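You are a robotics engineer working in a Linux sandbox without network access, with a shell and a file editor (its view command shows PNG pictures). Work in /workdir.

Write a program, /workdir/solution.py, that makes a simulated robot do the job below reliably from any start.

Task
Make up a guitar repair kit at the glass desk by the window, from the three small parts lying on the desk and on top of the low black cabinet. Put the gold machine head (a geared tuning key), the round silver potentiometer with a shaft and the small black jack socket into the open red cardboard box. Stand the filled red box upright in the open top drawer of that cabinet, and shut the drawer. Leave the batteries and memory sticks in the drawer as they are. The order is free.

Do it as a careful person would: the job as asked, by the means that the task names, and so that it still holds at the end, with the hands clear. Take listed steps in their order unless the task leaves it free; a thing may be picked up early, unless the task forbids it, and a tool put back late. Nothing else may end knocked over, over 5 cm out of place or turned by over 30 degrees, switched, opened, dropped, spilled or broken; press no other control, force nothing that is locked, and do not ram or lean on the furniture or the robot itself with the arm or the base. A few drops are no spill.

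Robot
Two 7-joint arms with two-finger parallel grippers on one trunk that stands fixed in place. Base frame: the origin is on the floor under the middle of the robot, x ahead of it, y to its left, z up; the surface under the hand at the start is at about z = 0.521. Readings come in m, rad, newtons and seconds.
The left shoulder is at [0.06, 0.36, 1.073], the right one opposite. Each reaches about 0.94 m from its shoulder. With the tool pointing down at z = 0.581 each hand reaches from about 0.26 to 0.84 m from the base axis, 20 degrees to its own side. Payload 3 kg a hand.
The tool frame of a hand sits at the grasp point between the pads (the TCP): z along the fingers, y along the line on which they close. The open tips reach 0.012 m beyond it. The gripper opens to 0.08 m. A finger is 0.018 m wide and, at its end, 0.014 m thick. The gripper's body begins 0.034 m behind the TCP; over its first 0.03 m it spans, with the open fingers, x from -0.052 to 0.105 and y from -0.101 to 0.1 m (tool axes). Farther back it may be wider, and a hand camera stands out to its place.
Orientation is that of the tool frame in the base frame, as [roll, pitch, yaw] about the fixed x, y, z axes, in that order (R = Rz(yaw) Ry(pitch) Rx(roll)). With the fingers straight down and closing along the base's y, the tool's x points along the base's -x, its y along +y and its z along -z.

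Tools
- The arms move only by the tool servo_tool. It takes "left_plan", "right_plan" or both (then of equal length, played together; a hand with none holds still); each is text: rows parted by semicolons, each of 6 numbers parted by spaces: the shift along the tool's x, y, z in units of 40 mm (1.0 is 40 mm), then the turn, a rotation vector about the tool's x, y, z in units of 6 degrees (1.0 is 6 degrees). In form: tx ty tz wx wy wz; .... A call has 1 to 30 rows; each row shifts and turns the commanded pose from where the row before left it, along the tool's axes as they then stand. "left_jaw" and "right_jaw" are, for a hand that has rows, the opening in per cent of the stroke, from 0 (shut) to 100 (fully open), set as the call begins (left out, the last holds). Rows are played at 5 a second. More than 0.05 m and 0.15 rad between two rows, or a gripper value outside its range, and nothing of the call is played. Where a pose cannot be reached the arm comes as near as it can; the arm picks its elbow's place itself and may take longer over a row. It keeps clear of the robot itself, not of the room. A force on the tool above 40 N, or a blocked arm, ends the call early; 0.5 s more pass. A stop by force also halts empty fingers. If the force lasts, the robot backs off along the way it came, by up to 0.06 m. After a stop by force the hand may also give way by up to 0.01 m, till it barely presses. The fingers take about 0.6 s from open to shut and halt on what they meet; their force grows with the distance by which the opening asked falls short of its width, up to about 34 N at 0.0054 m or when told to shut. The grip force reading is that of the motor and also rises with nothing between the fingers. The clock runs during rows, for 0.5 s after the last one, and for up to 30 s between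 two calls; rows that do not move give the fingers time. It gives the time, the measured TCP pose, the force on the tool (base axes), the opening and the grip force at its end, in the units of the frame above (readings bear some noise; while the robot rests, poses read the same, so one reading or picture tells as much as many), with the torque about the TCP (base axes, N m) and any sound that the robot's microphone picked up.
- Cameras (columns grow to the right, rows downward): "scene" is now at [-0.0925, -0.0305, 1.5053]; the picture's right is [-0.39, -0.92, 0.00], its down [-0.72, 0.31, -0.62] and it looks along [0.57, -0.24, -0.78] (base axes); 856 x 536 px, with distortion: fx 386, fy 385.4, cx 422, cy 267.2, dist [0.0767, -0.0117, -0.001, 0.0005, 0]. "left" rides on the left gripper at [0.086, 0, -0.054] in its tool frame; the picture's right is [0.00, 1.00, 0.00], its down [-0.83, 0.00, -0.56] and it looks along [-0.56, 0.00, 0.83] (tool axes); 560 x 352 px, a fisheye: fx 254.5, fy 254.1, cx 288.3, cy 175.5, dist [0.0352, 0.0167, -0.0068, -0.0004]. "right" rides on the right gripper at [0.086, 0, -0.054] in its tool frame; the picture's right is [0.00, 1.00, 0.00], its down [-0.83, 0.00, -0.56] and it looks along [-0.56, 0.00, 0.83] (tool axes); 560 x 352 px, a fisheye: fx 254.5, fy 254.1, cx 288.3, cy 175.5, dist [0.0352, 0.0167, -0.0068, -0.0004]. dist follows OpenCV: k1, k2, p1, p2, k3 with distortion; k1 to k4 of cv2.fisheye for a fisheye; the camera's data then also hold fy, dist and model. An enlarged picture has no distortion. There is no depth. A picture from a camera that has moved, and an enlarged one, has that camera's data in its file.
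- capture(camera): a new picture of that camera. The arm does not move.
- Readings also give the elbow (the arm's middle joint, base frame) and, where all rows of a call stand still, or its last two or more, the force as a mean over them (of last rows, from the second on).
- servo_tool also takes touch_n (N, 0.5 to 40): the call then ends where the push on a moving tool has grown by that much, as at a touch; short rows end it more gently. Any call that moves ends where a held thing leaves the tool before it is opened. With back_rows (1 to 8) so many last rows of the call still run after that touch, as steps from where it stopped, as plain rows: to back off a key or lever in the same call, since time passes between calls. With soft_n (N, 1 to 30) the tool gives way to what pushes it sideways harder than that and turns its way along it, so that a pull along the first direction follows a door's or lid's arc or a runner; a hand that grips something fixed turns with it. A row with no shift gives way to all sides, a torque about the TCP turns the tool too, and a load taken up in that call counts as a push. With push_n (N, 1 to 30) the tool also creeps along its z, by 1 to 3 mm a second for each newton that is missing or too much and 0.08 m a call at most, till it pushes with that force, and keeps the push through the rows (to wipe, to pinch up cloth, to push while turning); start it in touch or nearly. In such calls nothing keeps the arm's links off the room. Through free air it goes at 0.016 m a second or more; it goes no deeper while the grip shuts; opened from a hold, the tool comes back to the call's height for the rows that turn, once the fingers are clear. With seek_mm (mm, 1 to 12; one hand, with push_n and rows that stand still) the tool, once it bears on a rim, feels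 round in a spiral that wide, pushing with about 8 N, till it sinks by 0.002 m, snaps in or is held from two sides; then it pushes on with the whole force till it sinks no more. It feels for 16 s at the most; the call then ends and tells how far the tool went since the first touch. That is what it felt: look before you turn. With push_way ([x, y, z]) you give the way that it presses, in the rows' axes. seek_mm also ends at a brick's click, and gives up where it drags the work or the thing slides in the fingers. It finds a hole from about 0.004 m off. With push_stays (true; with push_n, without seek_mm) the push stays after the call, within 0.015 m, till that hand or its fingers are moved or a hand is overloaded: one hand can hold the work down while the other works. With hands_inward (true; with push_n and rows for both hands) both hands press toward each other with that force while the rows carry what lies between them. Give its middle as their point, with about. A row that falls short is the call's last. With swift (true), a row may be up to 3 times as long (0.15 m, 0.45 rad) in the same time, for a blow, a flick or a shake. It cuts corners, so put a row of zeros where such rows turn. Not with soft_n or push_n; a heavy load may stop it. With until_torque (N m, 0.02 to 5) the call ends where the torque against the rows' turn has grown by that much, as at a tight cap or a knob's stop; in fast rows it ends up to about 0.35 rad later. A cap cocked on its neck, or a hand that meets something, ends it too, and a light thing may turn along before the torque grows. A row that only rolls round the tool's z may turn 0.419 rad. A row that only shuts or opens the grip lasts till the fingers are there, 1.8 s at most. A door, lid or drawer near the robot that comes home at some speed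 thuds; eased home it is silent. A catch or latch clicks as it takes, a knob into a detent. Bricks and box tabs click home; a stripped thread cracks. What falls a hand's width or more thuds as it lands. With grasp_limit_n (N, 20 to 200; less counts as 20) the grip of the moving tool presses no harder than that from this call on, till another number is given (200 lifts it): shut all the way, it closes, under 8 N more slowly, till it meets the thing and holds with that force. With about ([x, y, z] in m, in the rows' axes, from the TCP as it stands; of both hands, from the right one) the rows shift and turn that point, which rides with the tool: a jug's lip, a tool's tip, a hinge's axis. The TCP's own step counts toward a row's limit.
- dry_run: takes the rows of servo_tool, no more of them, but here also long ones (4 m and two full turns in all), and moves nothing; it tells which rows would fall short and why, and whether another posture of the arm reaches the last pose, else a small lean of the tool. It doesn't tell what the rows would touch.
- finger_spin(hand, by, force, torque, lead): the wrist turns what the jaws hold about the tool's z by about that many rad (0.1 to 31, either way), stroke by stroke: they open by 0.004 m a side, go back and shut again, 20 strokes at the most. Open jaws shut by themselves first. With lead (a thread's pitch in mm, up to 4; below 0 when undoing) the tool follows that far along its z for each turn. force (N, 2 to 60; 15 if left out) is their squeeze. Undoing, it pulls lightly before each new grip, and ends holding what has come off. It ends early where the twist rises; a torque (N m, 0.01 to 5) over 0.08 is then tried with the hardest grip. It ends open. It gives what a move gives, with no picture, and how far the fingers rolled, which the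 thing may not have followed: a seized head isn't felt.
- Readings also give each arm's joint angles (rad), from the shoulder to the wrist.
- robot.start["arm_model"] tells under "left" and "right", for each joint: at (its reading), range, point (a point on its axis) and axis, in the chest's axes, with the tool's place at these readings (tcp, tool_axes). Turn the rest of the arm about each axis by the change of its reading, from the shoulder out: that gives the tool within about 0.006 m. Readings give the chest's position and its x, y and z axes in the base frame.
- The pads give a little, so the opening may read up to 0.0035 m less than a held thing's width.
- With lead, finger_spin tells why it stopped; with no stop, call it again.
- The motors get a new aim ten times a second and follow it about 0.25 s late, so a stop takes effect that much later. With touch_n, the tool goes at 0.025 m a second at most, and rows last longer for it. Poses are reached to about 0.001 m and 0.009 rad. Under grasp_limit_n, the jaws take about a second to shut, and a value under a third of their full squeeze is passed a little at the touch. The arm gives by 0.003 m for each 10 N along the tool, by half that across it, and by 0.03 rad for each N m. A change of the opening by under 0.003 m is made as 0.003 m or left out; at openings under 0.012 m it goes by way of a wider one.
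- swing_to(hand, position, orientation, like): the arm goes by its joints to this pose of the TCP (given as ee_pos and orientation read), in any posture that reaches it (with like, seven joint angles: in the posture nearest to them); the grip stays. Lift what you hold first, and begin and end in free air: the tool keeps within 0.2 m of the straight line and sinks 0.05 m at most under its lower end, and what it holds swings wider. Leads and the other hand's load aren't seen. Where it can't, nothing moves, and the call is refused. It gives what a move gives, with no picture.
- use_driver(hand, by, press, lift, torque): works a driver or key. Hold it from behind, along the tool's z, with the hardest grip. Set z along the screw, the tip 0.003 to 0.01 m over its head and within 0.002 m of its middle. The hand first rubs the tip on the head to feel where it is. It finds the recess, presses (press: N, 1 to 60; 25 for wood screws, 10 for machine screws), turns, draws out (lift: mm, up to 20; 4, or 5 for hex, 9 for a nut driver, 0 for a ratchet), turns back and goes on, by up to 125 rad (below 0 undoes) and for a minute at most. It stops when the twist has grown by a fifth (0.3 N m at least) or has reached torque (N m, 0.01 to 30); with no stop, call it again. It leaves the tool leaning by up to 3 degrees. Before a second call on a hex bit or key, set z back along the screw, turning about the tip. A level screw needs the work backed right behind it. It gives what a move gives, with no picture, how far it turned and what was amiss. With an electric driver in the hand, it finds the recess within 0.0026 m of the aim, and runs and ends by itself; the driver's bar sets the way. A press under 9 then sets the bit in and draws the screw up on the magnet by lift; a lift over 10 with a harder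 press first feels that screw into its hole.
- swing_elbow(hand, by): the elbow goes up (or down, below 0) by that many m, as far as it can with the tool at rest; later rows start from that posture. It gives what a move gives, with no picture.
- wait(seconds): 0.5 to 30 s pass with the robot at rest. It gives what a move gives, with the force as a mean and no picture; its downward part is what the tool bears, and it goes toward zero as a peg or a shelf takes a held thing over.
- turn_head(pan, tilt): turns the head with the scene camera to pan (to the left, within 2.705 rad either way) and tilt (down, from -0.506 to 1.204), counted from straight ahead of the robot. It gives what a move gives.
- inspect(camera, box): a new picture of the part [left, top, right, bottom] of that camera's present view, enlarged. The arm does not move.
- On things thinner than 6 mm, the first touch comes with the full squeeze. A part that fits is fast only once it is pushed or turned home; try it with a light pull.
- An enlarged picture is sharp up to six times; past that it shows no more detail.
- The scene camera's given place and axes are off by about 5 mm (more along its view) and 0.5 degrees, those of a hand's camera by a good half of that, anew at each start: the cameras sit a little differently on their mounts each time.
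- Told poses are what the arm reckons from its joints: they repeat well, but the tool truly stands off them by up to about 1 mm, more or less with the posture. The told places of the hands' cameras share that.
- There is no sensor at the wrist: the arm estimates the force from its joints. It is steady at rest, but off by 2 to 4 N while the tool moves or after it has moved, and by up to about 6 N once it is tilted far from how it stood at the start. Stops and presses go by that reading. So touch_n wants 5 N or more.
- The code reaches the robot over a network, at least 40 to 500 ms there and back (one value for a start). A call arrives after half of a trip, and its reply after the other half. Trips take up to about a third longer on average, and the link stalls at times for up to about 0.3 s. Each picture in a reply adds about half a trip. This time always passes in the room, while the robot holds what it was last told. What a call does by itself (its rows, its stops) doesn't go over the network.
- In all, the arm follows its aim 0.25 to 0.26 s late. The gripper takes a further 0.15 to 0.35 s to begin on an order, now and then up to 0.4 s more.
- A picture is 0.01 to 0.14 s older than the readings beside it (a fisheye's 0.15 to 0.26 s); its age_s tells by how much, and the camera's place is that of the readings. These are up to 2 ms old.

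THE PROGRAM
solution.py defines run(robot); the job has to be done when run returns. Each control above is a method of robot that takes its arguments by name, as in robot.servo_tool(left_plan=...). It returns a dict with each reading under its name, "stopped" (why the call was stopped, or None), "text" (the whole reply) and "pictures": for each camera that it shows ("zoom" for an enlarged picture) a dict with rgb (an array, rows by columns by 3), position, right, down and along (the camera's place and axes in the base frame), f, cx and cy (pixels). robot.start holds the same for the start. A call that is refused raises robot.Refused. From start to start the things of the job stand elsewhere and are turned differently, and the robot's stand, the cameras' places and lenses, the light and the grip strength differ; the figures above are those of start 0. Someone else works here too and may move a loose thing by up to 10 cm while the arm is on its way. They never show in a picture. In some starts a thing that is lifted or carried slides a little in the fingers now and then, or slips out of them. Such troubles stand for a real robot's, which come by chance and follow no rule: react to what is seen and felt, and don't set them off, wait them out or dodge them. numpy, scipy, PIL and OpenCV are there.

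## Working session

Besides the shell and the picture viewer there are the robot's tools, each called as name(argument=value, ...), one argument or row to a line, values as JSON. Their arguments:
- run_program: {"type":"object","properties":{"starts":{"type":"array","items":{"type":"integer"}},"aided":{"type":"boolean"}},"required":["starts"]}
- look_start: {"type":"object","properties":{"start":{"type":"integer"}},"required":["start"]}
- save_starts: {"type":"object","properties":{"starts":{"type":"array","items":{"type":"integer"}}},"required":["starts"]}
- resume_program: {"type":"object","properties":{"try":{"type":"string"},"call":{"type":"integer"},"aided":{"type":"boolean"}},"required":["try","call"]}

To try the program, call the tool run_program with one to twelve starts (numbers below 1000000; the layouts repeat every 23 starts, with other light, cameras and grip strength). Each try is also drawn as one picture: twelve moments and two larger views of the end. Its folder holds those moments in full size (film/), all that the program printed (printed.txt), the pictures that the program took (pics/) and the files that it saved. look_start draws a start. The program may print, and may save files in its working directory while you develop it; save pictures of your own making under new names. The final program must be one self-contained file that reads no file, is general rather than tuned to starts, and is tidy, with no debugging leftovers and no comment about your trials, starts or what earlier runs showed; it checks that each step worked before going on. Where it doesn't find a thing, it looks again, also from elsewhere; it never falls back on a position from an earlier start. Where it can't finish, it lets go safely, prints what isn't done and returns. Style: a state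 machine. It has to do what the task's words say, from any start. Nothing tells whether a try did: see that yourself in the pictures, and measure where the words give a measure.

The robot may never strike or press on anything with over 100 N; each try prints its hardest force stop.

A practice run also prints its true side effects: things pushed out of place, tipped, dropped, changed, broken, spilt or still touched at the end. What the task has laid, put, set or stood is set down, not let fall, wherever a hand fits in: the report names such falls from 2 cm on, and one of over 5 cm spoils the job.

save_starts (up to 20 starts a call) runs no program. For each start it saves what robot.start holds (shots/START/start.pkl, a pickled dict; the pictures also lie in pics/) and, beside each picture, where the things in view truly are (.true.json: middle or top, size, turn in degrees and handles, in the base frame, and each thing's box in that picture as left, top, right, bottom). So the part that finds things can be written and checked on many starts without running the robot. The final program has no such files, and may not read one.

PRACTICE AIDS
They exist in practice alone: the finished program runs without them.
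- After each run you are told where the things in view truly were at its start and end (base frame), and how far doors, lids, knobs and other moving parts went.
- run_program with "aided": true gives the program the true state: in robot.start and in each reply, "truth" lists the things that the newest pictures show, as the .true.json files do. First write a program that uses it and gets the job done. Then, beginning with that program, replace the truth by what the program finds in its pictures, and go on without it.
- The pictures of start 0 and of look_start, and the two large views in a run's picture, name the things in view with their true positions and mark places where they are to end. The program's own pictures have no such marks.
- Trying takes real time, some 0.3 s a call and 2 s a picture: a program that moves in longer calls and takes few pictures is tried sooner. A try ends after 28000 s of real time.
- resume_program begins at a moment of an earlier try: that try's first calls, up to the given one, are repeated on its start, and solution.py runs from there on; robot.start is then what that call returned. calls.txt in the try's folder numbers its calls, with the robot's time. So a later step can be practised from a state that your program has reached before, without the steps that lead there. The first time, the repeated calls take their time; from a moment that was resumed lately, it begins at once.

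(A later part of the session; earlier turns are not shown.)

```bash
cd /workdir; cat dev/src/00_head* dev/src/10_geometry* dev/src/20_pictures* dev/src/30_things*
```

```text
"""Make up a guitar repair kit: three small parts into the red box, the box into the drawer, the drawer shut.

The furniture, the box and the parts are found by matching edge models of them to the pictures. Grips and
ways are planned with the arms' own model and kept clear of the room. A state machine runs the job, checks
every step, and looks again whenever something has moved, slipped or was not found.
"""
import copy
import math
from collections import namedtuple
from dataclasses import dataclass, replace
from functools import cached_property
from operator import attrgetter

import cv2
import numpy as np
from scipy import ndimage
from scipy.sparse.csgraph import dijkstra
from scipy.spatial import ConvexHull
from scipy.spatial.transform import Rotation

# ---------------------------------------------------------------- geometry

UP = np.array([0.0, 0.0, 1.0])


def unit(v):
    v = np.asarray(v, float)
    return v / np.maximum(np.linalg.norm(v, axis=-1, keepdims=True), 1e-12)


def turn(axis, angle):
    """Rotation matrices about an axis, for one angle or many."""
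    return Rotation.from_rotvec(unit(axis) * np.asarray(angle, float)[..., None]).as_matrix()


def pose(R=np.eye(3), p=(0, 0, 0)):
    """Homogeneous transforms, one or many."""
    R, p = np.asarray(R, float), np.asarray(p, float)
    T = np.zeros(np.broadcast_shapes(R.shape[:-2], p.shape[:-1]) + (4, 4))
    T[..., :3, :3], T[..., :3, 3], T[..., 3, 3] = R, p, 1
    return T


def level(heading, p):
    return pose(turn(UP, heading), p)


def apply(T, points):
    """Points moved by one transform, or by each of many."""
    moved = np.asarray(points, float) @ np.swapaxes(T[..., :3, :3], -1, -2)
    return moved + (T[:3, 3] if T.ndim == 2 else T[..., None, :3, 3])


def shifted(T, by):
    return pose(T[..., :3, :3], T[..., :3, 3] + by)


def heading_of(v):
    return math.atan2(v[1], v[0])


def grid(*axes):
    """Every combination of the given values, one to a row."""
    return np.stack(np.meshgrid(*axes, indexing="ij"), -1).reshape(-1, len(axes)).astype(float)


def tool_axes(heading, tilt=0.0):
    """Fingers down and the camera looking toward `heading`; `tilt` leans the fingers that way."""
    return turn(UP, heading) @ turn([0, -1, 0], tilt) @ np.diag([-1.0, 1.0, -1.0])


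def between(A, B, step, angle=0.12):
    """Poses along the straight way from A (left out) to B."""
    spin = Rotation.from_matrix(A[:3, :3].T @ B[:3, :3]).as_rotvec()
    shift = B[:3, 3] - A[:3, 3]
    n = math.ceil(max(np.linalg.norm(shift) / step, np.linalg.norm(spin) / angle, 1))
    s = np.arange(1, n + 1)[:, None] / n
    return pose(A[:3, :3] @ Rotation.from_rotvec(s * spin).as_matrix(), A[:3, 3] + s * shift)


def gap(A, B):
    return float(np.linalg.norm(A[:3, 3] - B[:3, 3]))


def swivel(A, B):
    """The angle between two orientations, for one pair or many."""
    return np.arccos(np.clip((np.sum(A[..., :3, :3] * B[..., :3, :3], (-1, -2)) - 1) / 2, -1, 1))


def slab(x0, x1, y0, y1, z0, z1, frame=np.eye(4), radius=0.0):
    """An obstacle: a box in `frame`, grown all round by `radius`."""
    low, high = np.array([x0, y0, z0]), np.array([x1, y1, z1])
    return frame @ pose(p=(low + high) / 2), (high - low) / 2, radius


def capsule(a, b, radius, frame=np.eye(4)):
    a, b = apply(frame, [a, b])
    length = np.linalg.norm(b - a)
    R = Rotation.align_vectors([b - a], [UP])[0].as_matrix() if length > 1e-6 else np.eye(3)
    return slab(0, 0, 0, 0, 0, length, pose(R, a), radius)


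def grown(obstacles, by):
    return [(frame, half, radius + by) for frame, half, radius in obstacles]


def clearance(balls, obstacles):
    """Least distance from each set of balls (x, y, z, radius) to the obstacles."""
    least = np.full(balls.shape[:-2], np.inf)
    for frame, half, radius in obstacles:
        out = np.abs((balls[..., :3] - frame[:3, 3]) @ frame[:3, :3]) - half
        depth = np.minimum(np.maximum(np.maximum(out[..., 0], out[..., 1]), out[..., 2]), 0)
        out = np.maximum(out, 0)
        distance = np.sqrt(np.einsum("...i,...i", out, out)) + depth - radius - balls[..., 3]
        least = np.minimum(least, distance.min(-1))
    return least


def in_sight(eyes, spots, obstacles):
    """Whether the lines from the spots up to the eyes pass all obstacles."""
    ways = np.atleast_2d(eyes - spots)
    steps = np.minimum(np.linspace(0.02, 0.6, 60), 0.8 * np.linalg.norm(ways, axis=1, keepdims=True))
    points = np.atleast_2d(spots)[:, None] + unit(ways)[:, None] * steps[..., None]
    return clearance(np.insert(points, 3, 0, axis=2), obstacles) > 0.003


def carried(T, balls):
    centres = apply(T, balls[:, :3])
    return np.concatenate([centres, np.broadcast_to(balls[:, 3:], centres.shape[:-1] + (1,))], -1)


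# ---------------------------------------------------------------- pictures

def sample(image, uv):
    """Image values at pixel positions; zero outside."""
    flat = np.clip(uv, -9, 9999).astype(np.float32).reshape(-1, uv.shape[-2], 2)
    return cv2.remap(image, flat, None, cv2.INTER_LINEAR).reshape(uv.shape[:-1] + image.shape[2:])


def smooth(image, sigma):
    return cv2.GaussianBlur(image, (0, 0), sigma) if sigma > 0.3 else image


def redness(rgb):
    r, g, b = np.moveaxis(rgb, -1, 0)
    return np.clip(((r - np.maximum(g, b)) / (r + 15) - 0.25) / 0.15, 0, 1) * (g - b < 0.3 * (r - b))


def goldness(rgb):
    r, g, b = np.moveaxis(rgb, -1, 0)
    return np.clip(((g - b) / (r + 15) - 0.14) / 0.12, 0, 1) * (r > g)


class Image:
    """Edge measurements on anything that has `rgb`, `valid`, `eye` and `project`."""

    @cached_property
    def tensor(self):
        """Doubled edge direction (two layers) and edge power of each pixel."""
        soft = smooth(255 * (np.float32(self.rgb) / 255) ** 0.7, 1.0)
        gx, gy = cv2.Sobel(soft, -1, 1, 0, scale=0.125), cv2.Sobel(soft, -1, 0, 1, scale=0.125)
        xx, yy, xy = (gx * gx).mean(2), (gy * gy).mean(2), (gx * gy).mean(2)
        return np.dstack([xx - yy, 2 * xy, xx + yy]) * self.valid[..., None]

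    @cached_property
    def grain(self):
        return float(np.median(self.tensor[..., 2][self.valid])) if self.valid.any() else 1.0

    @cached_property
    def edges(self):
        """Edge directions, of unit strength on every clear edge whatever its contrast."""
        peak = cv2.dilate(np.ascontiguousarray(self.tensor[..., 2]), np.ones((5, 5), np.uint8))
        return self.tensor[..., :2] / (peak + 0.5 + 4 * self.grain)[..., None]

    @cached_property
    def sharp(self):
        """The tensor, near 1 on strong and crisp edges and near 0 on faint or soft ones."""
        return self.tensor / (self.tensor[..., 2:] + 6 + 12 * self.grain)

    def strokes(self, points, along):
        """Pixels of edge points, and the doubled directions that `edges` should show there."""
        uv = self.project(points)
        d = unit(self.project(points + 1e-4 * along) - uv)
        return uv, np.stack([d[..., 1] ** 2 - d[..., 0] ** 2, -2 * d[..., 0] * d[..., 1]], -1)

    def support(self, poses, points, along, blur):
        """How well the picture shows each edge point, for each of many poses."""
        uv, wanted = self.strokes(apply(poses, points), along @ np.swapaxes(poses[..., :3, :3], -1, -2))
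        return (sample(smooth(self.edges, blur), uv) * wanted).sum(-1)


class View(Image):
    """A picture with its camera's model."""

    def __init__(self, picture):
        self.rgb = picture["rgb"]
        self.eye = np.array(picture["position"], float)
        self.axes = np.array([picture[k] for k in ("right", "down", "along")], float)
        self.focal = np.array([picture["f"], picture.get("fy", picture["f"])], float)
        self.middle = np.array([picture["cx"], picture["cy"]], float)
        self.model, self.dist = picture.get("model"), picture.get("dist")
        self.size = np.array(self.rgb.shape[1::-1])
        self.valid = np.ones(self.rgb.shape[:2], bool)

    def project(self, points):
        p, k = (np.asarray(points, float) - self.eye) @ self.axes.T, self.dist
        if self.model == "fisheye":
            r = np.maximum(np.hypot(p[..., :1], p[..., 1:2]), 1e-9)
            t = np.minimum(np.arctan2(r, p[..., 2:]), 1.6)
            xy = p[..., :2] / r * t * np.polyval([k[3], k[2], k[1], k[0], 1], t * t)
        else:
            xy = p[..., :2] / np.maximum(p[..., 2:], 1e-3)
            if self.model:
                s = np.minimum((xy * xy).sum(-1, keepdims=True), 3.0)
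                skew = np.array([k[3], k[2]])
                xy = xy * (np.polyval([k[4], k[1], k[0], 1], s) + 2 * (xy @ skew)[..., None]) + s * skew
        return xy * self.focal + self.middle

    def moved(self, T):
        """The same camera after a rigid motion."""
        view = copy.copy(self)
        view.eye, view.axes = apply(T, self.eye), self.axes @ T[:3, :3].T
        return view

    def shows(self, points, border=3):
        uv = self.project(points)
        return ((uv > border) & (uv < self.size - 1 - border)).all(-1)

    def mask(self, balls):
        """Mark what lies behind these balls as not seen."""
        free = np.uint8(self.valid)
        for *centre, radius in balls:
            ray = centre - self.eye
            if np.linalg.norm(ray) > 1.2 * radius and ray @ self.axes[2] > 0:
                ring = turn(ray, np.arange(12) * np.pi / 6) @ unit(np.cross(ray, self.axes[0] + 0.01))
                outline = np.clip(self.project(centre + ring * radius), -9999, 9999)
                cv2.fillConvexPoly(free, cv2.convexHull(np.int32(outline)), 0)
        self.valid = free > 0
        return self


class Plan(Image):
    """A square of a picture, redrawn as it falls on the level plane through `centre`."""

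    def __init__(self, view, centre, radius, cell):
        self.eye, self.centre, self.cell = view.eye, np.array(centre, float), cell
        self.half = n = round(radius / cell)
        self.points = self.centre + cell * np.dstack(np.meshgrid(np.arange(-n, n + 1), np.arange(-n, n + 1), [0]))
        uv = view.project(self.points)
        self.valid = cv2.erode(sample(np.float32(view.valid), uv), np.ones((7, 7), np.uint8)) > 0.99
        pixels = np.minimum(*(np.linalg.norm(step, axis=2) for step in np.gradient(uv, axis=(0, 1))))[self.valid]
        self.rgb = sample(smooth(np.float32(view.rgb), min(0.4 * np.median(pixels), 6) if pixels.size else 0), uv)

    def project(self, points):
        ray = points - self.eye
        hit = self.eye[:2] + ray[..., :2] * (self.centre[2] - self.eye[2]) / np.minimum(ray[..., 2:], -1e-3)
        return (hit - self.centre[:2]) / self.cell + self.half

    def peaks(self, score, apart, least):
        """Places of the local maxima of a map, the strongest first."""
        top = (score == ndimage.maximum_filter(score, round(apart / self.cell))) & (score > least)
        return self.points[top][np.argsort(-score[top])]

    def clutter(self):
        """How much more sharp detail of all directions lies on a small part's area than round it."""
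        near = smooth(self.sharp, 0.008 / self.cell)
        return near[..., 2] - np.hypot(near[..., 0], near[..., 1]) - 0.7 * smooth(self.sharp[..., 2], 0.025 / self.cell)


def nudged(T, moves):
    """T shifted along x and y and turned about the vertical, by each row of `moves`."""
    return level(moves[:, 2], T[:3, 3] + moves * [1, 1, 0]) @ pose(T[:3, :3])


def moves_within(*spans, steps=7):
    return grid(*(np.linspace(-s, s, steps) for s in spans))


# ---------------------------------------------------------------- the things of the job

def block(x0, x1, y0, y1, z0, z1):
    """Corners of a block, given in mm."""
    return grid([x0, x1], [y0, y1], [z0, z1]) / 1000


def rod(a, b, radius):
    """Corners of a round rod from a to b, given in mm."""
    a, b = np.array(a, float), np.array(b, float)
    ring = turn(b - a, np.arange(16) * np.pi / 8) @ [radius, 0, 0]
    return np.r_[a + ring, b + ring] / 1000


class Shape:
    """A rigid thing made of convex solids, as it looks and as it lies."""

    def __init__(self, name, solids, lines=(), paint=None, spacing=0.001):
        self.name, self.paint, self.spacing = name, paint, spacing
        self.corners = np.vstack(solids)
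        self.radius = float(np.linalg.norm(np.ptp(self.corners, axis=0))) / 2
        hulls = [ConvexHull(corners) for corners in solids]
        self.planes = [np.unique(hull.equations.round(6), axis=0) for hull in hulls]
        cones = np.vstack([np.concatenate([hull.points[hull.simplices], np.tile(hull.points.mean(0), (hull.nsimplex, 1, 1))], 1)
                           for hull in hulls])
        self.middle = np.average(cones.mean(1), 0, np.abs(np.linalg.det(cones[:, :3] - cones[:, 3:])))
        edges = [(np.array(a) / 1000, np.array(b) / 1000, UP, UP, True) for a, b in lines]
        skin = []
        for hull in hulls:
            for i, (triangle, normal) in enumerate(zip(hull.points[hull.simplices], hull.equations[:, :3])):
                n = math.ceil(np.linalg.norm(np.ptp(triangle, axis=0)) / spacing)
                mix = np.array([[a, b, n - a - b] for a in range(n + 1) for b in range(n + 1 - a)]) / n
                skin.append(np.c_[mix @ triangle, np.tile(normal, (len(mix), 1))])
                for k, j in enumerate(hull.neighbors[i]):
                    other = hull.equations[j, :3]
                    if i < j and normal @ other < 0.995:
                        edges.append((*np.delete(triangle, k, 0), normal, other, normal @ other < 0.6))
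        rows = []
        for a, b, left, right, sharp in edges:
            n = max(1, round(np.linalg.norm(b - a) / spacing))
            rows += [np.r_[a + (b - a) * (i + 0.5) / n, unit(b - a), left, right, sharp] for i in range(n)]
        rows, skin = self.outside(np.array(rows)), self.outside(np.vstack(skin))
        self.points, self.along, self.left, self.right, sharp = np.split(rows, [3, 6, 9, 12], axis=1)
        self.sharp = sharp[:, 0] > 0
        cells = np.c_[skin[:, :3] / (2 * spacing), skin[:, 3:] * 3].round()
        self.skin, self.normals = np.split(skin[np.unique(cells, axis=0, return_index=True)[1]], 2, axis=1)
        self.rests = self.resting_poses()

    def outside(self, rows):
        for planes in self.planes:
            rows = rows[(rows[:, :3] @ planes[:, :3].T + planes[:, 3]).max(1) > -3e-4]
        return rows

    def resting_poses(self):
        """The ways in which it can lie on a level surface, standing upright first."""
        planes = np.unique(ConvexHull(self.corners).equations.round(6), axis=0)
        heights = -(planes[:, :3] @ self.middle + planes[:, 3])
        downs = [-UP]
        for down, height in sorted(zip(planes[:, :3], heights), key=lambda face: face[1]):
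            foot = self.middle + height * down
            if (planes[:, :3] @ foot + planes[:, 3]).max() < 2e-4 and max(down @ d for d in downs) < 0.9:
                downs.append(down)
        rests = [Rotation.align_vectors([-UP], [down])[0].as_matrix() for down in downs]
        return [pose(R, [*-(R @ self.middle)[:2], -(self.corners @ R[2]).min()]) for R in rests]

    def crossing(self, starts, ways):
        """Where lines first enter and last leave it, in lengths of their directions."""
        first, last = np.inf, -np.inf
        for planes in self.planes:
            rate = ways @ planes[:, :3].T + 1e-12
            cross = -(starts @ planes[:, :3].T + planes[:, 3] + 3e-4) / rate
            enter, leave = np.where(rate < 0, cross, -np.inf).max(-1), np.where(rate > 0, cross, np.inf).min(-1)
            first = np.minimum(first, np.where(enter < leave, enter, np.inf))
            last = np.maximum(last, np.where(enter < leave, leave, -np.inf))
        return first, last

    def outline(self, T, eye):
        """Points and directions, in its own frame, of the edges that show at pose T."""
        eye = (eye - T[:3, 3]) @ T[:3, :3]
        sight = eye - self.points
        left, right = (sight * self.left).sum(1) > 0, (sight * self.right).sum(1) > 0
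        seen = np.flatnonzero((left != right) | (left & self.sharp))
        seen = seen[self.crossing(self.points[seen], sight[seen])[1] <= 0]
        return self.points[seen], self.along[seen]

    def likeness(self, image, T):
        """How well an image shows it at pose T: by crisp edges, by its colour and by calm surroundings."""
        points, along = self.outline(T, image.eye)
        valid = np.float32(image.valid)
        seen = sample(valid, image.project(apply(T, points))).mean()
        crisp = (image.support(T, points, along, 0.8) - image.support(T, points, along, 7)).mean() / max(seen, 0.6)
        eye = (image.eye - T[:3, 3]) @ T[:3, :3]
        uv = image.project(apply(T, self.skin[(unit(eye - self.skin) * self.normals).sum(1) > 0.15]))
        colours = sample(np.float32(image.rgb), uv)[sample(valid, uv) > 0.5]
        if len(colours) < 10:
            return 0.0
        figure = cv2.fillConvexPoly(np.ones(valid.shape, np.uint8), cv2.convexHull(np.int32(uv)), 0)
        away, detail = cv2.distanceTransform(figure, cv2.DIST_L2, 3), image.sharp[..., 2]
        busy = detail[(away > 7) & (away < 33)].mean() / max(detail[away < 3].mean(), 0.01)
        return float(max(crisp, 0) * self.paint(colours) * np.clip(1.2 - busy, 0.3, 1))

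    def polish(self, image, T, span):
        """The best level shift and turn of pose T."""
        for scale, blur in ((1, 2.0), (0.5, 1.2), (0.2, 0.8)):
            poses = nudged(T, scale * moves_within(span, span, span / self.radius * 1.3))
            T = poses[image.support(poses, *self.outline(T, image.eye), blur).mean(1).argmax()]
        return T

    def plan_of(self, view, spot, span, cell):
        """The part of a view in which it shows if it lies within `span` of a spot."""
        centre = spot + UP * (BOX_HEIGHT if self is BOX else 0.01)
        slope = np.linalg.norm((view.eye - centre)[:2]) / max(view.eye[2] - centre[2], 0.03)
        return Plan(view, centre, span + self.radius * (1.2 + min(slope, 2.5)), cell * self.spacing)

    def guesses(self, view, spot, span, rests):
        """Rough poses near a spot that fit a view's edges: a few for the first way of lying, one for each other."""
        rough = self.plan_of(view, spot, span, 0.8)
        edges, n = smooth(rough.edges, 1.5), round(span / rough.cell)
        shifts = np.lib.stride_tricks.sliding_window_view(np.pad(edges, ((n, n), (n, n), (0, 0))),
                                                          (2 * n + 1, 2 * n + 1), (0, 1))[..., ::2, ::2]
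        headings, fits, poses = np.arange(0, np.pi if self is BOX else 2 * np.pi, 0.13), [], []
        for rest in rests:
            for T in level(headings, spot) @ rest:
                points, along = self.outline(T, view.eye)
                uv, wanted = rough.strokes(apply(T, points), along @ T[:3, :3].T)
                u, v = np.clip(uv.round().astype(int), 0, 2 * rough.half).T
                scores = np.tensordot(np.float32(wanted), shifts[v, u], 2) / len(u)
                row, column = np.unravel_index(scores.argmax(), scores.shape)
                fits.append(scores[row, column])
                poses.append(shifted(T, rough.cell * np.array([2 * column - n, 2 * row - n, 0])))
        fits = np.reshape(fits, (len(rests), -1))
        best = {*np.argsort(-fits[0])[:4], *(fits.argmax(1) + len(headings) * np.arange(len(rests)))}
        return [poses[i] for i in best]

    def match(self, views, spot, span, rests):
        """The likeliest pose within `span` of a spot on a surface, with its mean score in the views."""
        plans, found = [self.plan_of(view, spot, span, 0.45) for view in views], []
        for guess in (T for view in views for T in self.guesses(view, spot, span, rests)):
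            poses = [self.polish(plan, guess, 3 * self.spacing) for plan in plans]
            scores = [self.likeness(plan, T) for plan, T in zip(plans, poses)]
            prior = TUMBLED_PRIOR if len(rests) > 1 and guess[2, 2] < 0.99 else 1.0
            found.append((prior * np.mean(scores), poses[np.argmax(scores)]))
        return max(found, key=lambda match: match[0])


def is_red(colours):
    return min(1.0, 0.4 + 3 * redness(colours).mean())


def is_gold(colours):
    return min(1.4, 0.3 + 2.5 * goldness(colours).mean())


def is_plain(colours):
    return min(1.0, 1.4 - goldness(colours).mean() - redness(colours).mean())


BOX_HEIGHT = 0.078
BOX = Shape("red box", [np.r_[block(-69.5, 69.5, -32, 32, 0, 46), block(-63.5, 63.5, -27, 27, 77, 78)]],
            paint=is_red, spacing=0.003)
MACHINE_HEAD = Shape("machine head", [block(-8.6, 8.6, 3, 21, 0, 11), rod([0, 11.8, 5], [0, 11.8, 35.3], 2.9),
                                      rod([0, -12, 6], [0, 6, 6], 1.5), block(-8.3, 8.3, -20.5, -8.5, 4, 8.5)],
                     paint=is_gold)
POTENTIOMETER = Shape("potentiometer", [rod([0, 2.5, 0], [0, 2.5, 11.3], 11.6), block(-9.1, 9.1, -14.7, -4, 8.2, 10.5),
                                        rod([0, 2.5, 10], [0, 2.5, 18], 4.5), rod([0, 2.5, 11], [0, 2.5, 29.7], 3)],
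                      paint=is_plain)
JACK_SOCKET = Shape("jack socket", [block(-9, 9, -7.8, 16, 0, 15.3), rod([0, -16.2, 7.5], [0, 0, 7.5], 6.3)],
                    [([-7.8, y + side, 16.1], [7.8, y + side, 16.1]) for y in (12.8, 6.6, -1.5) for side in (-1.6, 1.6)],
                    paint=is_plain)
PARTS = (JACK_SOCKET, POTENTIOMETER, MACHINE_HEAD)
SURE, LIKELY, TUMBLED_PRIOR = 0.18, 0.10, 0.8
Sighting = namedtuple("Sighting", "score pose thing")
score_of = attrgetter("score")


class Thing:
    """What is known of the box or of a part."""

    def __init__(self, shape):
        self.shape, self.name = shape, shape.name
        self.pose = None
        self.spot = self.trace = None
        self.rests = shape.rests[:1]
        self.leeway = 0.04 if shape is BOX else 0.03
        self.guess = None
        self.empty_spots = []
        self.failed_grips = []
        self.retakes = 0
        self.packed = self.fell_at_box = self.given_up = False

    def found_at(self, T):
        self.pose, self.guess = T, None
        self.spot = np.r_[apply(T, self.shape.middle)[:2], apply(T, self.shape.corners)[:, 2].min()]

    def confirmed_at(self, T):
        """It surely is here, and lies this way up."""
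        self.found_at(T)
        self.trace, self.rests = self.spot, [max(self.shape.rests, key=lambda rest: rest[2, :3] @ T[2, :3])]

    def lose(self, tumbled):
        self.pose = None
        if tumbled and self.shape is not BOX:
            self.rests = self.shape.rests

    def obstacle(self):
        return slab(*np.c_[self.shape.corners.min(0), self.shape.corners.max(0)].ravel(), self.pose)
```

```bash
cd /workdir; cat dev/src/40_arm* dev/src/50_room* dev/src/60_robot*
```

```text
# ---------------------------------------------------------------- arms

JAW_STROKE = 0.08
WRIST_BACK, WRIST_SIDE = 0.207, 0.088
STRETCH = 0.7187
FINGERTIP = 0.012
CARRY_GAP = 0.014
JOINT_EFFORT = np.array([1, 1, 0.8, 0.8, 0.4, 0.4, 0.25])
FINGER = np.r_[grid([-0.006, 0.006], [0.003, 0.011], [0.009], [0.003]),
               grid([-0.003, 0.003], [0.007], [0.002, -0.006], [0.007]),
               grid([-0.005, 0.005], [0.014], [-0.015], [0.006]),
               grid([-0.006, 0.006], [0.019], [-0.023, -0.031], [0.006])]
PALM = np.r_[grid([-0.012, 0.012], np.linspace(-0.093, 0.093, 17), [-0.043], [0.009]),
             grid([0], np.linspace(-0.08, 0.08, 7), [-0.068, -0.095], [0.029]),
             grid([-0.045], [-0.012, 0.012], [-0.056, -0.078], [0.013]),
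             [[0.092, 0, -0.06, 0.022], [0.065, 0, -0.075, 0.012], [0.04, 0, -0.088, 0.012],
              [0, 0, -0.14, 0.052], [0, -0.085, -0.12, 0.022], [0, 0.085, -0.12, 0.022],
              [0.04, -0.04, -0.135, 0.036], [0.04, 0.04, -0.135, 0.036]]]
PLATFORM = [slab(-0.6, 0.17, -0.48, 0.48, 0, 0.75), capsule([-0.2, 0, 0.7], [-0.17, 0, 1.5], 0.12)]


def finger_balls(opening):
    """Balls (x, y, z, radius) that fill the fingers, in the tool frame."""
    finger = FINGER + [0, opening / 2, 0, 0]
    return np.r_[finger, finger * [1, -1, 1, 1]]


def hand_balls(opening):
    return np.r_[finger_balls(opening), PALM]


class Arm:
    """Kinematics and bulk of one arm."""

    def __init__(self, name, start):
        model = start["arm_model"][name]
        chest = pose(np.array(start["chest axes"]).T, start["chest position"])
        self.name, self.side = name, 1 if name == "left" else -1
        self.zero = np.array(model["at"])
        self.low, self.high = (np.array(model["range"]) + [0.06, -0.06]).T
        self.pivots = apply(chest, model["point"])
        self.axes = unit(np.array(model["axis"]) @ chest[:3, :3].T)
        self.tool = chest @ pose(Rotation.from_matrix(np.array(model["tool_axes"]).T).as_matrix(), model["tcp"])
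        self.shoulder = self.pivots[0]
        shoulder, _, upper, elbow, wrist, _, flange = self.pivots
        fore = self.axes[4] * np.sign(self.axes[4] @ (wrist - elbow))
        bulge = -self.side * self.axes[5]
        self.links = [
            (2, np.array([[*(shoulder + s * (upper - shoulder)), 0.075] for s in (0.5, 0.75, 1.0)]
                         + [[*(elbow + s * self.axes[3]), 0.07] for s in (-0.05, 0.05)])),
            (4, np.array([[*(wrist - s * fore), 0.07] for s in (0.38, 0.31, 0.24)]
                         + [[*(wrist - s * fore + b * bulge), r] for s, b, r in
                            ((0.18, 0.04, 0.06), (0.12, 0.07, 0.05), (0.06, 0.08, 0.05), (0, 0.075, 0.06), (0, 0, 0.06))])),
            (5, np.array([[*(flange - s * self.tool[:3, 2]), 0.058] for s in (0.08, 0.14)]))]

    def motions(self, q):
        """The rigid motion of each link away from the model's posture."""
        T, out = np.eye(4), []
        for pivot, axis, angle in zip(self.pivots, self.axes, np.moveaxis(q - self.zero, -1, 0)):
            K = np.cross(np.eye(3), axis)
            R = np.eye(3) + np.sin(angle)[..., None, None] * K + (1 - np.cos(angle))[..., None, None] * (K @ K)
            T = T @ pose(R, pivot - R @ pivot)
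            out.append(T)
        return out

    def forward(self, q):
        return self.motions(q)[-1] @ self.tool

    def balls(self, q, in_hand):
        motions = self.motions(q)
        return np.concatenate([carried(motions[i], balls) for i, balls in self.links]
                              + [carried(motions[-1] @ self.tool, in_hand)], -2)

    def seed(self, targets):
        """Elbow-up postures from which to solve for the targets."""
        away = targets[:, :3, 3] - self.shoulder
        bearing = np.arctan2(away[:, 1], away[:, 0])
        q = np.tile([0.0, 0.4, 0.0, 1.7, 0.0, 0.8, 0.0], (len(targets), 1))
        q[:, 0] = -self.side * bearing
        roll = self.side * (np.arctan2(-targets[:, 0, 1], targets[:, 1, 1]) - bearing)
        middle = (self.low[6] + self.high[6]) / 2
        q[:, 6] = (roll - middle + np.pi) % (2 * np.pi) - np.pi + middle
        return np.clip(q, self.low, self.high)

    def solve(self, targets, q=None, rounds=60):
        """Joint angles for many tool poses, and whether each is reached."""
        tidy = 0.15 if q is None else 0.0
        q = self.seed(targets) if q is None else np.broadcast_to(q, (len(targets), 7)).copy()
        weight = np.array([1, 1, 1, 0.2, 0.2, 0.2])
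        for i in range(rounds):
            motions = self.motions(q)
            T = motions[-1] @ self.tool
            spin = Rotation.from_matrix(targets[:, :3, :3] @ T[:, :3, :3].transpose(0, 2, 1)).as_rotvec()
            error = np.c_[targets[:, :3, 3] - T[:, :3, 3], spin] * weight
            miss = np.linalg.norm(error, axis=1)
            if miss.max() < 2e-4 and not tidy:
                break
            axes = np.stack([M[:, :3, :3] @ a for M, a in zip(motions, self.axes)], 1)
            pivots = np.stack([apply(M, p[None])[:, 0] for M, p in zip(motions, self.pivots)], 1)
            J = (np.concatenate([np.cross(axes, T[:, None, :3, 3] - pivots), axes], 2) * weight).transpose(0, 2, 1)
            wish = -q * [0, 0, 1, 0, 0.3, 0, 0] * (tidy if i < rounds - 25 else 0)
            damping = (1e-5 + 0.05 * np.minimum(miss, 0.2))[:, None, None] * np.eye(6)
            for _ in range(2):
                rest = error[..., None] - J @ wish[..., None]
                step = wish + (J.transpose(0, 2, 1) @ np.linalg.solve(J @ J.transpose(0, 2, 1) + damping, rest))[..., 0]
                stuck = ((q <= self.low) & (step < 0)) | ((q >= self.high) & (step > 0))
                if not stuck.any():
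                    break
                J, wish = J * ~stuck[:, None], wish * ~stuck
            step *= np.minimum(1, 0.4 / (np.abs(step).max(1, keepdims=True) + 1e-9))
            q = np.clip(q + step, self.low, self.high)
        return q, miss < 8e-4

    def shortfall(self, targets):
        """How far each pose lies beyond the stretched arm (below 0: within)."""
        local = np.einsum("...ji,...j->...i", targets[..., :3, :3], self.shoulder - targets[..., :3, 3])
        local[..., 2] += WRIST_BACK
        local[..., :2] -= WRIST_SIDE * unit(local[..., :2])
        return np.linalg.norm(local, axis=-1) - STRETCH

    def skeleton(self, q):
        """The whole arm as an obstacle to the other one."""
        motions = self.motions(q)
        spine = [apply(motions[i], self.pivots[i]) for i in (0, 3, 4, 6)] + [self.forward(q)[:3, 3]]
        return [capsule(a, b, radius) for a, b, radius in zip(spine, spine[1:], (0.09, 0.1, 0.11, 0.11))]

    def workable(self, ways, in_hand, obstacles):
        """For many short ways of the tool: the posture in which each starts, and its least clearance."""
        first, least = np.zeros((len(ways), 7)), np.full(len(ways), -1.0)
        near = np.flatnonzero((self.shortfall(ways) < 0).all(1))
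        if len(near):
            q, least[near] = None, np.inf
            for i in range(ways.shape[1]):
                q, reached = self.solve(ways[near, i], q)
                least[near] = np.minimum(least[near], np.where(reached, clearance(self.balls(q, in_hand), obstacles), -1))
                first[near] = q if i == 0 else first[near]
        return first, least

    def track(self, poses, q):
        """The postures in which the arm follows the poses from posture q, or None if it can't."""
        path = [q]
        for T in poses:
            (q,), (reached,) = self.solve(T[None], q, 25)
            if not reached or np.abs(q - path[-1]).max() > 0.6:
                return None
            path.append(q)

    def carriage(self, q, line, in_hand, obstacles, high):
        """Tool poses that take a load from posture q along a line, or None.

        The load goes just clear of what is under it; with `high` it also keeps to the level of the higher end.
        """
        start, goal = self.forward(q), line[-1]
        heights = (max if high else min)(start[2, 3], goal[2, 3]) + np.arange(0, 0.3, 0.006)
        trials = shifted(line[:, None], (heights - line[:, 2, 3:])[..., None] * UP)
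        room = np.minimum(clearance(carried(trials, in_hand), obstacles), CARRY_GAP - 0.002)
        least = ndimage.maximum_filter1d(heights[(room - 0.02 * heights).argmax(1)], 3)
        least = np.r_[start[2, 3], least, goal[2, 3]]
        arch = np.minimum(np.maximum.accumulate(least), np.maximum.accumulate(least[::-1])[::-1])
        stops = np.r_[start[None], line, goal[None]]
        stops[1:-1, 2, 3] = arch[1:-1]
        poses = np.vstack([between(A, B, 0.022, 0.11) for A, B in zip(stops, stops[1:])])
        path = self.track(poses, q)
        if path is None:
            return None
        room = clearance(self.balls(path, in_hand), obstacles)
        return poses if room.min() > min(0.002, room[0] - 0.002, room[-1] - 0.002) else None

    def route(self, start, goal, in_hand, obstacles):
        """Postures between which straight joint moves keep clear of the obstacles, or None."""
        ends = np.array([start, goal])
        tightest = clearance(self.balls(ends, in_hand), obstacles).min()
        margin = min(0.03, tightest - 0.2 * abs(tightest) - 0.001)
        ring = [pose(tool_axes(bearing), self.shoulder + [reach * math.cos(bearing), reach * math.sin(bearing), rise])
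                for bearing in np.radians(np.arange(-110, 111, 22)) for reach, rise in ((0.36, 0.03), (0.5, -0.05), (0.6, -0.14))]
        nodes = [ends, self.solve(np.array(ring))[0]]
        nodes[1][:, 6] = ends[:, 6].mean()
        for q, T in zip(ends, self.forward(ends)):
            inward = unit((self.shoulder - T[:3, 3]) * [1, 1, 0])
            nodes.append(self.solve(shifted(T, grid([0, 0.08, 0.16], [0.01, 0.06, 0.14]) @ [inward, UP]), q)[0])
        nodes = np.vstack(nodes)
        usable = clearance(self.balls(nodes, in_hand), obstacles) >= margin
        cost = (np.linalg.norm((nodes[:, None] - nodes) * JOINT_EFFORT, axis=2) + 0.2) * np.outer(usable, usable)
        for _ in range(400):
            before, chain = dijkstra(cost, indices=1, return_predecessors=True)[1], [0]
            if before[0] < 0:
                return None
            while chain[-1] != 1:
                chain.append(before[chain[-1]])
            blocked = [(a, b) for a, b in zip(chain, chain[1:]) if clearance(self.balls(
                np.linspace(nodes[a], nodes[b], round(25 * cost[a, b])), in_hand), obstacles).min() < margin]
            if not blocked:
                return nodes[chain]
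            for a, b in blocked:
                cost[a, b] = cost[b, a] = 0
        return None
# ---------------------------------------------------------------- the room

# Room frame: on the floor under the middle of the cabinet's front edge, x toward the window, y to the left.
DESK_Z, CABINET_Z, DRAWER_Z, FRONT_Z = 0.750, 0.690, 0.521, 0.666
DESK_TOP = (-0.133, 0.452, 0.224, 1.185)
CABINET_TOP = (0.0, 0.441, -0.179, 0.179)
ROOM_EDGES = np.array([[[x0, y0, z], [x1, y1, z]] for x0, y0, x1, y1, z in (
    (0, -0.179, 0, 0.179, CABINET_Z), (0, 0.179, 0.44, 0.179, CABINET_Z), (0, -0.179, 0.40, -0.179, CABINET_Z),
    (0.441, 0.04, 0.441, 0.179, CABINET_Z), (-0.133, 0.224, 0.35, 0.224, DESK_Z), (0.452, 0.5, 0.452, 1.1, DESK_Z),
    (-0.133, 0.224, -0.133, 0.66, DESK_Z), (-0.133, 0.66, -0.133, 1.1, DESK_Z),
    (-0.2, 0.156, -0.01, 0.156, 0.648), (-0.2, -0.156, -0.01, -0.156, 0.648))])
DRAWER_EDGES = np.array([[[x, -0.17, FRONT_Z], [x, 0.17, FRONT_Z]] for x in (0.002, 0.02)]
                        + [[[0.002, y, 0.5], [0.002, y, FRONT_Z]] for y in (-0.174, 0.174)]
                        + [[[0.02, y, 0.648], [0.36, y, 0.648]] for y in (-0.156, 0.156)])
TILE = 0.18


def dotted(lines):
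    """Points along straight lines, and the direction at each."""
    runs = [np.linspace(a, b, round(np.linalg.norm(b - a) / 0.008)) for a, b in lines]
    return np.vstack(runs), np.vstack([np.tile(unit(run[-1] - run[0]), (len(run), 1)) for run in runs])


class Room:
    """Where the furniture stands, and how far the drawer is open."""

    def __init__(self, views):
        self.frame, self.lead = self.register(views)
        self.refine(views, 0.02)
        self.opening = self.measure_drawer(views)

    @staticmethod
    def register(views):
        """The room frame whose level edges fit the views best, and by how much it beats all others."""
        cell, radius, fields = 0.005, 1.6, {}
        for z in set(ROOM_EDGES[:, 0, 2]):
            plans = [Plan(view, [0, 0, z], radius, cell) for view in views]
            fields[z] = smooth(np.float32(sum(plan.edges for plan in plans) * min(1, 3 / len(views))), 1.0)
        points, n = plans[0].points * [1, 1, 0], plans[0].half
        guesses = []
        for heading in np.radians(np.arange(-180, 180, 1.5)):
            spin = cv2.getRotationMatrix2D((n, n), math.degrees(heading), 1)
            facing = np.float32([math.cos(2 * heading), math.sin(2 * heading)])
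            turned = {z: cv2.warpAffine(field @ facing, spin, points.shape[:2]) for z, field in fields.items()}
            score = np.where(points[..., 0] > 0, 0, np.float32(-9))
            for a, b in ROOM_EDGES:
                size = np.maximum(1, np.abs(b - a)[:2] / cell).astype(int)
                line = cv2.blur(turned[a[2]], tuple(size)) * (1 if size[1] > size[0] else -1)
                score += np.roll(np.minimum(line, 0.6), -np.round((a + b)[1::-1] / 2 / cell).astype(int), (0, 1))
            best = np.unravel_index(score.argmax(), score.shape)
            guesses.append((score[best], level(heading, turn(UP, heading) @ points[best])))
        score, frame = max(guesses, key=lambda guess: guess[0])
        return frame, score - max(s for s, T in guesses if np.abs(T - frame).max() > 0.08)

    def refine(self, views, span):
        points, along = dotted(ROOM_EDGES)
        for scale, blur in ((1, 2.0), (0.4, 1.2), (0.15, 0.8)):
            poses = nudged(self.frame, scale * moves_within(span, span, 1.5 * span))
            self.frame = poses[sum(view.support(poses, points, along, blur).sum(1) for view in views).argmax()]

    def measure_drawer(self, views):
        points, along = dotted(DRAWER_EDGES)
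        openings = np.arange(0, 0.36, 0.002)[:, None]
        poses = self.frame @ pose(p=openings * [-1, 0, 0])
        support = sum(view.support(poses, points, along, 0.8) for view in views) - 0.04 * len(views)
        return float(openings[(support * (points[:, 0] - openings < 0.003)).sum(1).argmax(), 0])

    def local(self, points):
        return apply(np.linalg.inv(self.frame), points)

    def surfaces(self):
        """Bounds and height of every surface on which a thing may lie."""
        return [(DESK_TOP, DESK_Z), (CABINET_TOP, CABINET_Z), ((0.02 - self.opening, 0.0, -0.149, 0.149), DRAWER_Z)]

    def inset(self, points, height):
        """How far the points lie inside the bounds of the surface at about this height."""
        bounds = min(self.surfaces(), key=lambda surface: abs(surface[1] - height))[0]
        x, y = np.moveaxis(self.local(points)[..., :2], -1, 0)
        return np.min([x - bounds[0], bounds[1] - x, y - bounds[2], bounds[3] - y], 0)

    def lanes(self, start, goal):
        """Straight and bowed lines of poses from start to goal, first those that keep best over the surfaces."""
        line = between(start, goal, 0.018, 0.1)
        aside = np.sin(np.pi * np.arange(1, len(line) + 1) / len(line))[:, None] * unit(np.cross((goal - start)[:3, 3], UP))
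        lines = [shifted(line, bow * min(gap(start, goal), 0.4) * aside) for bow in (0, 0.12, -0.12, 0.25, -0.25, 0.4, -0.4)]

        def risk(poses):
            points = poses[:, :3, 3]
            inset = np.max([self.inset(points, z) for _, z in self.surfaces()], 0)
            return np.linalg.norm(np.diff(points, axis=0), axis=1) @ (1 + 4 * np.exp(-inset[1:] / 0.04))

        return sorted(lines, key=risk)

    def under(self, point):
        """The spot below a point on the nearest surface."""
        return np.r_[point[:2], max((z for _, z in self.surfaces()), key=lambda z: self.inset(point, z))]

    @property
    def tile(self):
        """Half the side of the square along the base's axes that covers a tile."""
        return TILE * np.abs(self.frame[:2, 0]).sum()

    def tiles(self):
        """Spots whose surroundings cover the surfaces between them."""
        spots = [grid(*(low + (np.arange(n) + 0.5) * (high - low) / n for low, high in (bounds[:2], bounds[2:])
                        for n in [math.ceil((high - low) / (2 * TILE))]), [z]) for bounds, z in self.surfaces()]
        return apply(self.frame, np.vstack(spots))

    def fixtures(self):
        """What stands on and beside the surfaces: lamp, tape dispenser, vase, shelf, wall, screen."""
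        F = self.frame
        return [slab(0.2, 0.3, 0.352, 0.452, 0.7, 0.775, F, 0.022), capsule([0.25, 0.402, 0.78], [0.25, 0.402, 1.13], 0.015, F),
                capsule([0.25, 0.09, 1.095], [0.25, 0.75, 1.16], 0.018, F), capsule([0.25, 0.78, 1.15], [0.25, 0.84, 1.15], 0.07, F),
                slab(0.25, 0.42, 0.27, 0.34, 0.7, 0.84, F), slab(0.31, 0.365, -0.052, 0.002, 0.69, 0.8, F, 0.02),
                slab(0.298, 0.376, -0.064, 0.014, 0.77, 0.93, F, 0.02), capsule([0.335, -0.03, 1.07], [0.335, -0.03, 1.3], 0.13, F),
                slab(0.028, 0.066, -0.277, -0.236, 0, 1.6, F), slab(0.028, 0.5, -1.2, -0.236, 0, 0.815, F),
                slab(0.028, 0.5, -1.2, -0.27, 0, 1.6, F), slab(0.46, 1.0, -2, 2, 0, 2.5, F), slab(-0.6, 0.5, 1.3, 2.0, 0, 1.5, F)]

    def furniture(self):
        F = self.frame
        return [slab(*DESK_TOP, 0, DESK_Z, F), slab(*CABINET_TOP, 0, CABINET_Z, F), slab(-0.9, 0.46, 1.05, 2.0, 0, 0.77, F)]

    def drawer(self, opening=None):
        """Front, handle, walls and floor of the drawer."""
        F = self.frame @ pose(p=[-(self.opening if opening is None else opening), 0, 0])
        return [slab(0.002, 0.02, -0.174, 0.174, 0.498, FRONT_Z, F), slab(-0.025, 0.002, -0.05, 0.07, 0.615, 0.635, F),
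                slab(0.02, 0.4, 0.149, 0.162, 0.5, 0.648, F), slab(0.02, 0.4, -0.162, -0.149, 0.5, 0.648, F),
                slab(0.02, 0.4, -0.15, 0.15, 0.5, DRAWER_Z, F), slab(0.28, 0.4, -0.15, 0.15, 0.5, DRAWER_Z + 0.025, F)]
# ---------------------------------------------------------------- the robot

class Setback(Exception):
    """A step did not work out; the job goes on from a fresh look."""


class Machine:
    """The robot with its latest readings, its cameras and its two hands."""

    def __init__(self, robot):
        self.robot, self.now = robot, robot.start
        self.hands = [Hand(self, name) for name in ("left", "right")]
        self.head = View(robot.start["pictures"]["scene"])

    def act(self, tool, **arguments):
        """Make a call that gives readings; returns why it was stopped, if it was."""
        self.now = getattr(self.robot, tool)(**arguments)
        return self.now["stopped"]

    def unveiled(self, picture):
        """A view in which the robot's own arms are marked as hiding what is behind them."""
        shoulders = [[*hand.shoulder - drop * UP, 0.115] for hand in self.hands for drop in (0, 0.15)]
        return View(picture).mask(np.vstack([shoulders] + [hand.balls(hand.joints, hand.bulk()) for hand in self.hands]))

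    def capture(self, camera):
        return self.unveiled(self.robot.capture(camera=camera)["pictures"][camera])

    def turn_head(self, pan, tilt):
        self.act("turn_head", pan=float(np.clip(pan, -2.7, 2.7)), tilt=float(np.clip(tilt, -0.5, 1.2)))
        self.head = self.capture("scene")
        return self.head

    def picture_of(self, centre, radius, hand=None):
        """The sharpest view of a ball in the room, from a hand or else from the head."""
        if hand:
            self.act("wait", seconds=0.5)
        elif unit(centre - self.head.eye) @ self.head.axes[2] < 0.92:
            x, y, z = centre - self.head.eye
            self.turn_head(math.atan2(y, x), math.atan2(-z, math.hypot(x, y)))
        name, lens = (hand.name, hand.camera()) if hand else ("scene", self.head)
        uv = lens.project(centre + grid([-1, 0, 1], [-1, 0, 1], [-0.015, 0.045]) * [radius, radius, 1])
        low, high = np.clip([uv.min(0), uv.max(0)], 0, lens.size).round()
        if (high - low).min() < 12 or (high - low).max() > 0.6 * lens.size[0]:
            return self.capture(name)
        return self.unveiled(self.robot.inspect(camera=name, box=[int(v) for v in (*low, *high)])["pictures"]["zoom"])


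class Hand(Arm):
    """One arm as it stands and moves."""

    def __init__(self, machine, name):
        super().__init__(name, machine.now)
        self.machine, self.load, self.way_out = machine, None, None
        self.lens = View(machine.now["pictures"][name]).moved(np.linalg.inv(self.pose))

    def reading(self, key):
        return np.array(self.machine.now[f"{self.name}_{key}"], float)

    @property
    def pose(self):
        return pose(Rotation.from_euler("xyz", self.reading("orientation")).as_matrix(), self.reading("ee_pos"))

    @property
    def joints(self):
        return self.reading("joint angles")

    @property
    def opening(self):
        return float(self.reading("grip_width"))

    def camera(self):
        return self.lens.moved(self.pose)

    def bulk(self):
        """Balls that fill the gripper and what it holds."""
        return np.r_[hand_balls(self.opening), self.load.balls if self.load else np.zeros((0, 4))]

    def holds(self):
        return self.load is not None and self.opening > max(0.002, self.load.width - 0.015)

    def effort(self, q):
        return np.linalg.norm((q - self.joints) * JOINT_EFFORT, axis=-1)

    def play(self, rows, **options):
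        plan = "; ".join(" ".join(f"{v:.5f}" for v in row) for row in rows)
        return self.machine.act("servo_tool", **{f"{self.name}_plan": plan}, **options)

    def follow(self, poses, **options):
        """Move the tool through the poses; returns why it stopped early, if it did."""
        chain = np.r_[self.pose[None], poses]
        steps = np.linalg.inv(chain[:-1]) @ chain[1:]
        rows = np.c_[steps[:, :3, 3] / 0.04, Rotation.from_matrix(steps[:, :3, :3]).as_rotvec(degrees=True) / 6]
        for batch in np.array_split(rows, math.ceil(len(rows) / 30)):
            stopped = self.play(batch, **options)
            if stopped:
                return stopped
        return None

    def move(self, target, step=0.02, **options):
        return self.follow(between(self.pose, target, step), **options)

    def set_jaws(self, opening, **options):
        jaw = {f"{self.name}_jaw": float(np.clip(100 * opening / JAW_STROKE, 0, 100))}
        self.play(np.zeros((1, 6)), **jaw, **options)

    def travel(self, goal, obstacles):
        """Go through free air to a posture."""
        route = self.route(self.joints, goal, self.bulk(), obstacles)
        if route is None:
            raise Setback(f"the {self.name} arm has no clear way")
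        for a, b in zip(route, route[1:]):
            for q in np.linspace(a, b, math.ceil(np.linalg.norm((b - a) * JOINT_EFFORT) / 0.5 + 1e-9) + 1)[1:]:
                T = self.forward(q)
                try:
                    stopped = self.machine.act("swing_to", hand=self.name, position=T[:3, 3].tolist(), like=q.tolist(),
                                               orientation=Rotation.from_matrix(T[:3, :3]).as_euler("xyz").tolist())
                except self.machine.robot.Refused:
                    stopped = self.move(T)
                if stopped or gap(self.pose, T) > 0.02:
                    raise Setback(f"the {self.name} arm was held up on its way")
```

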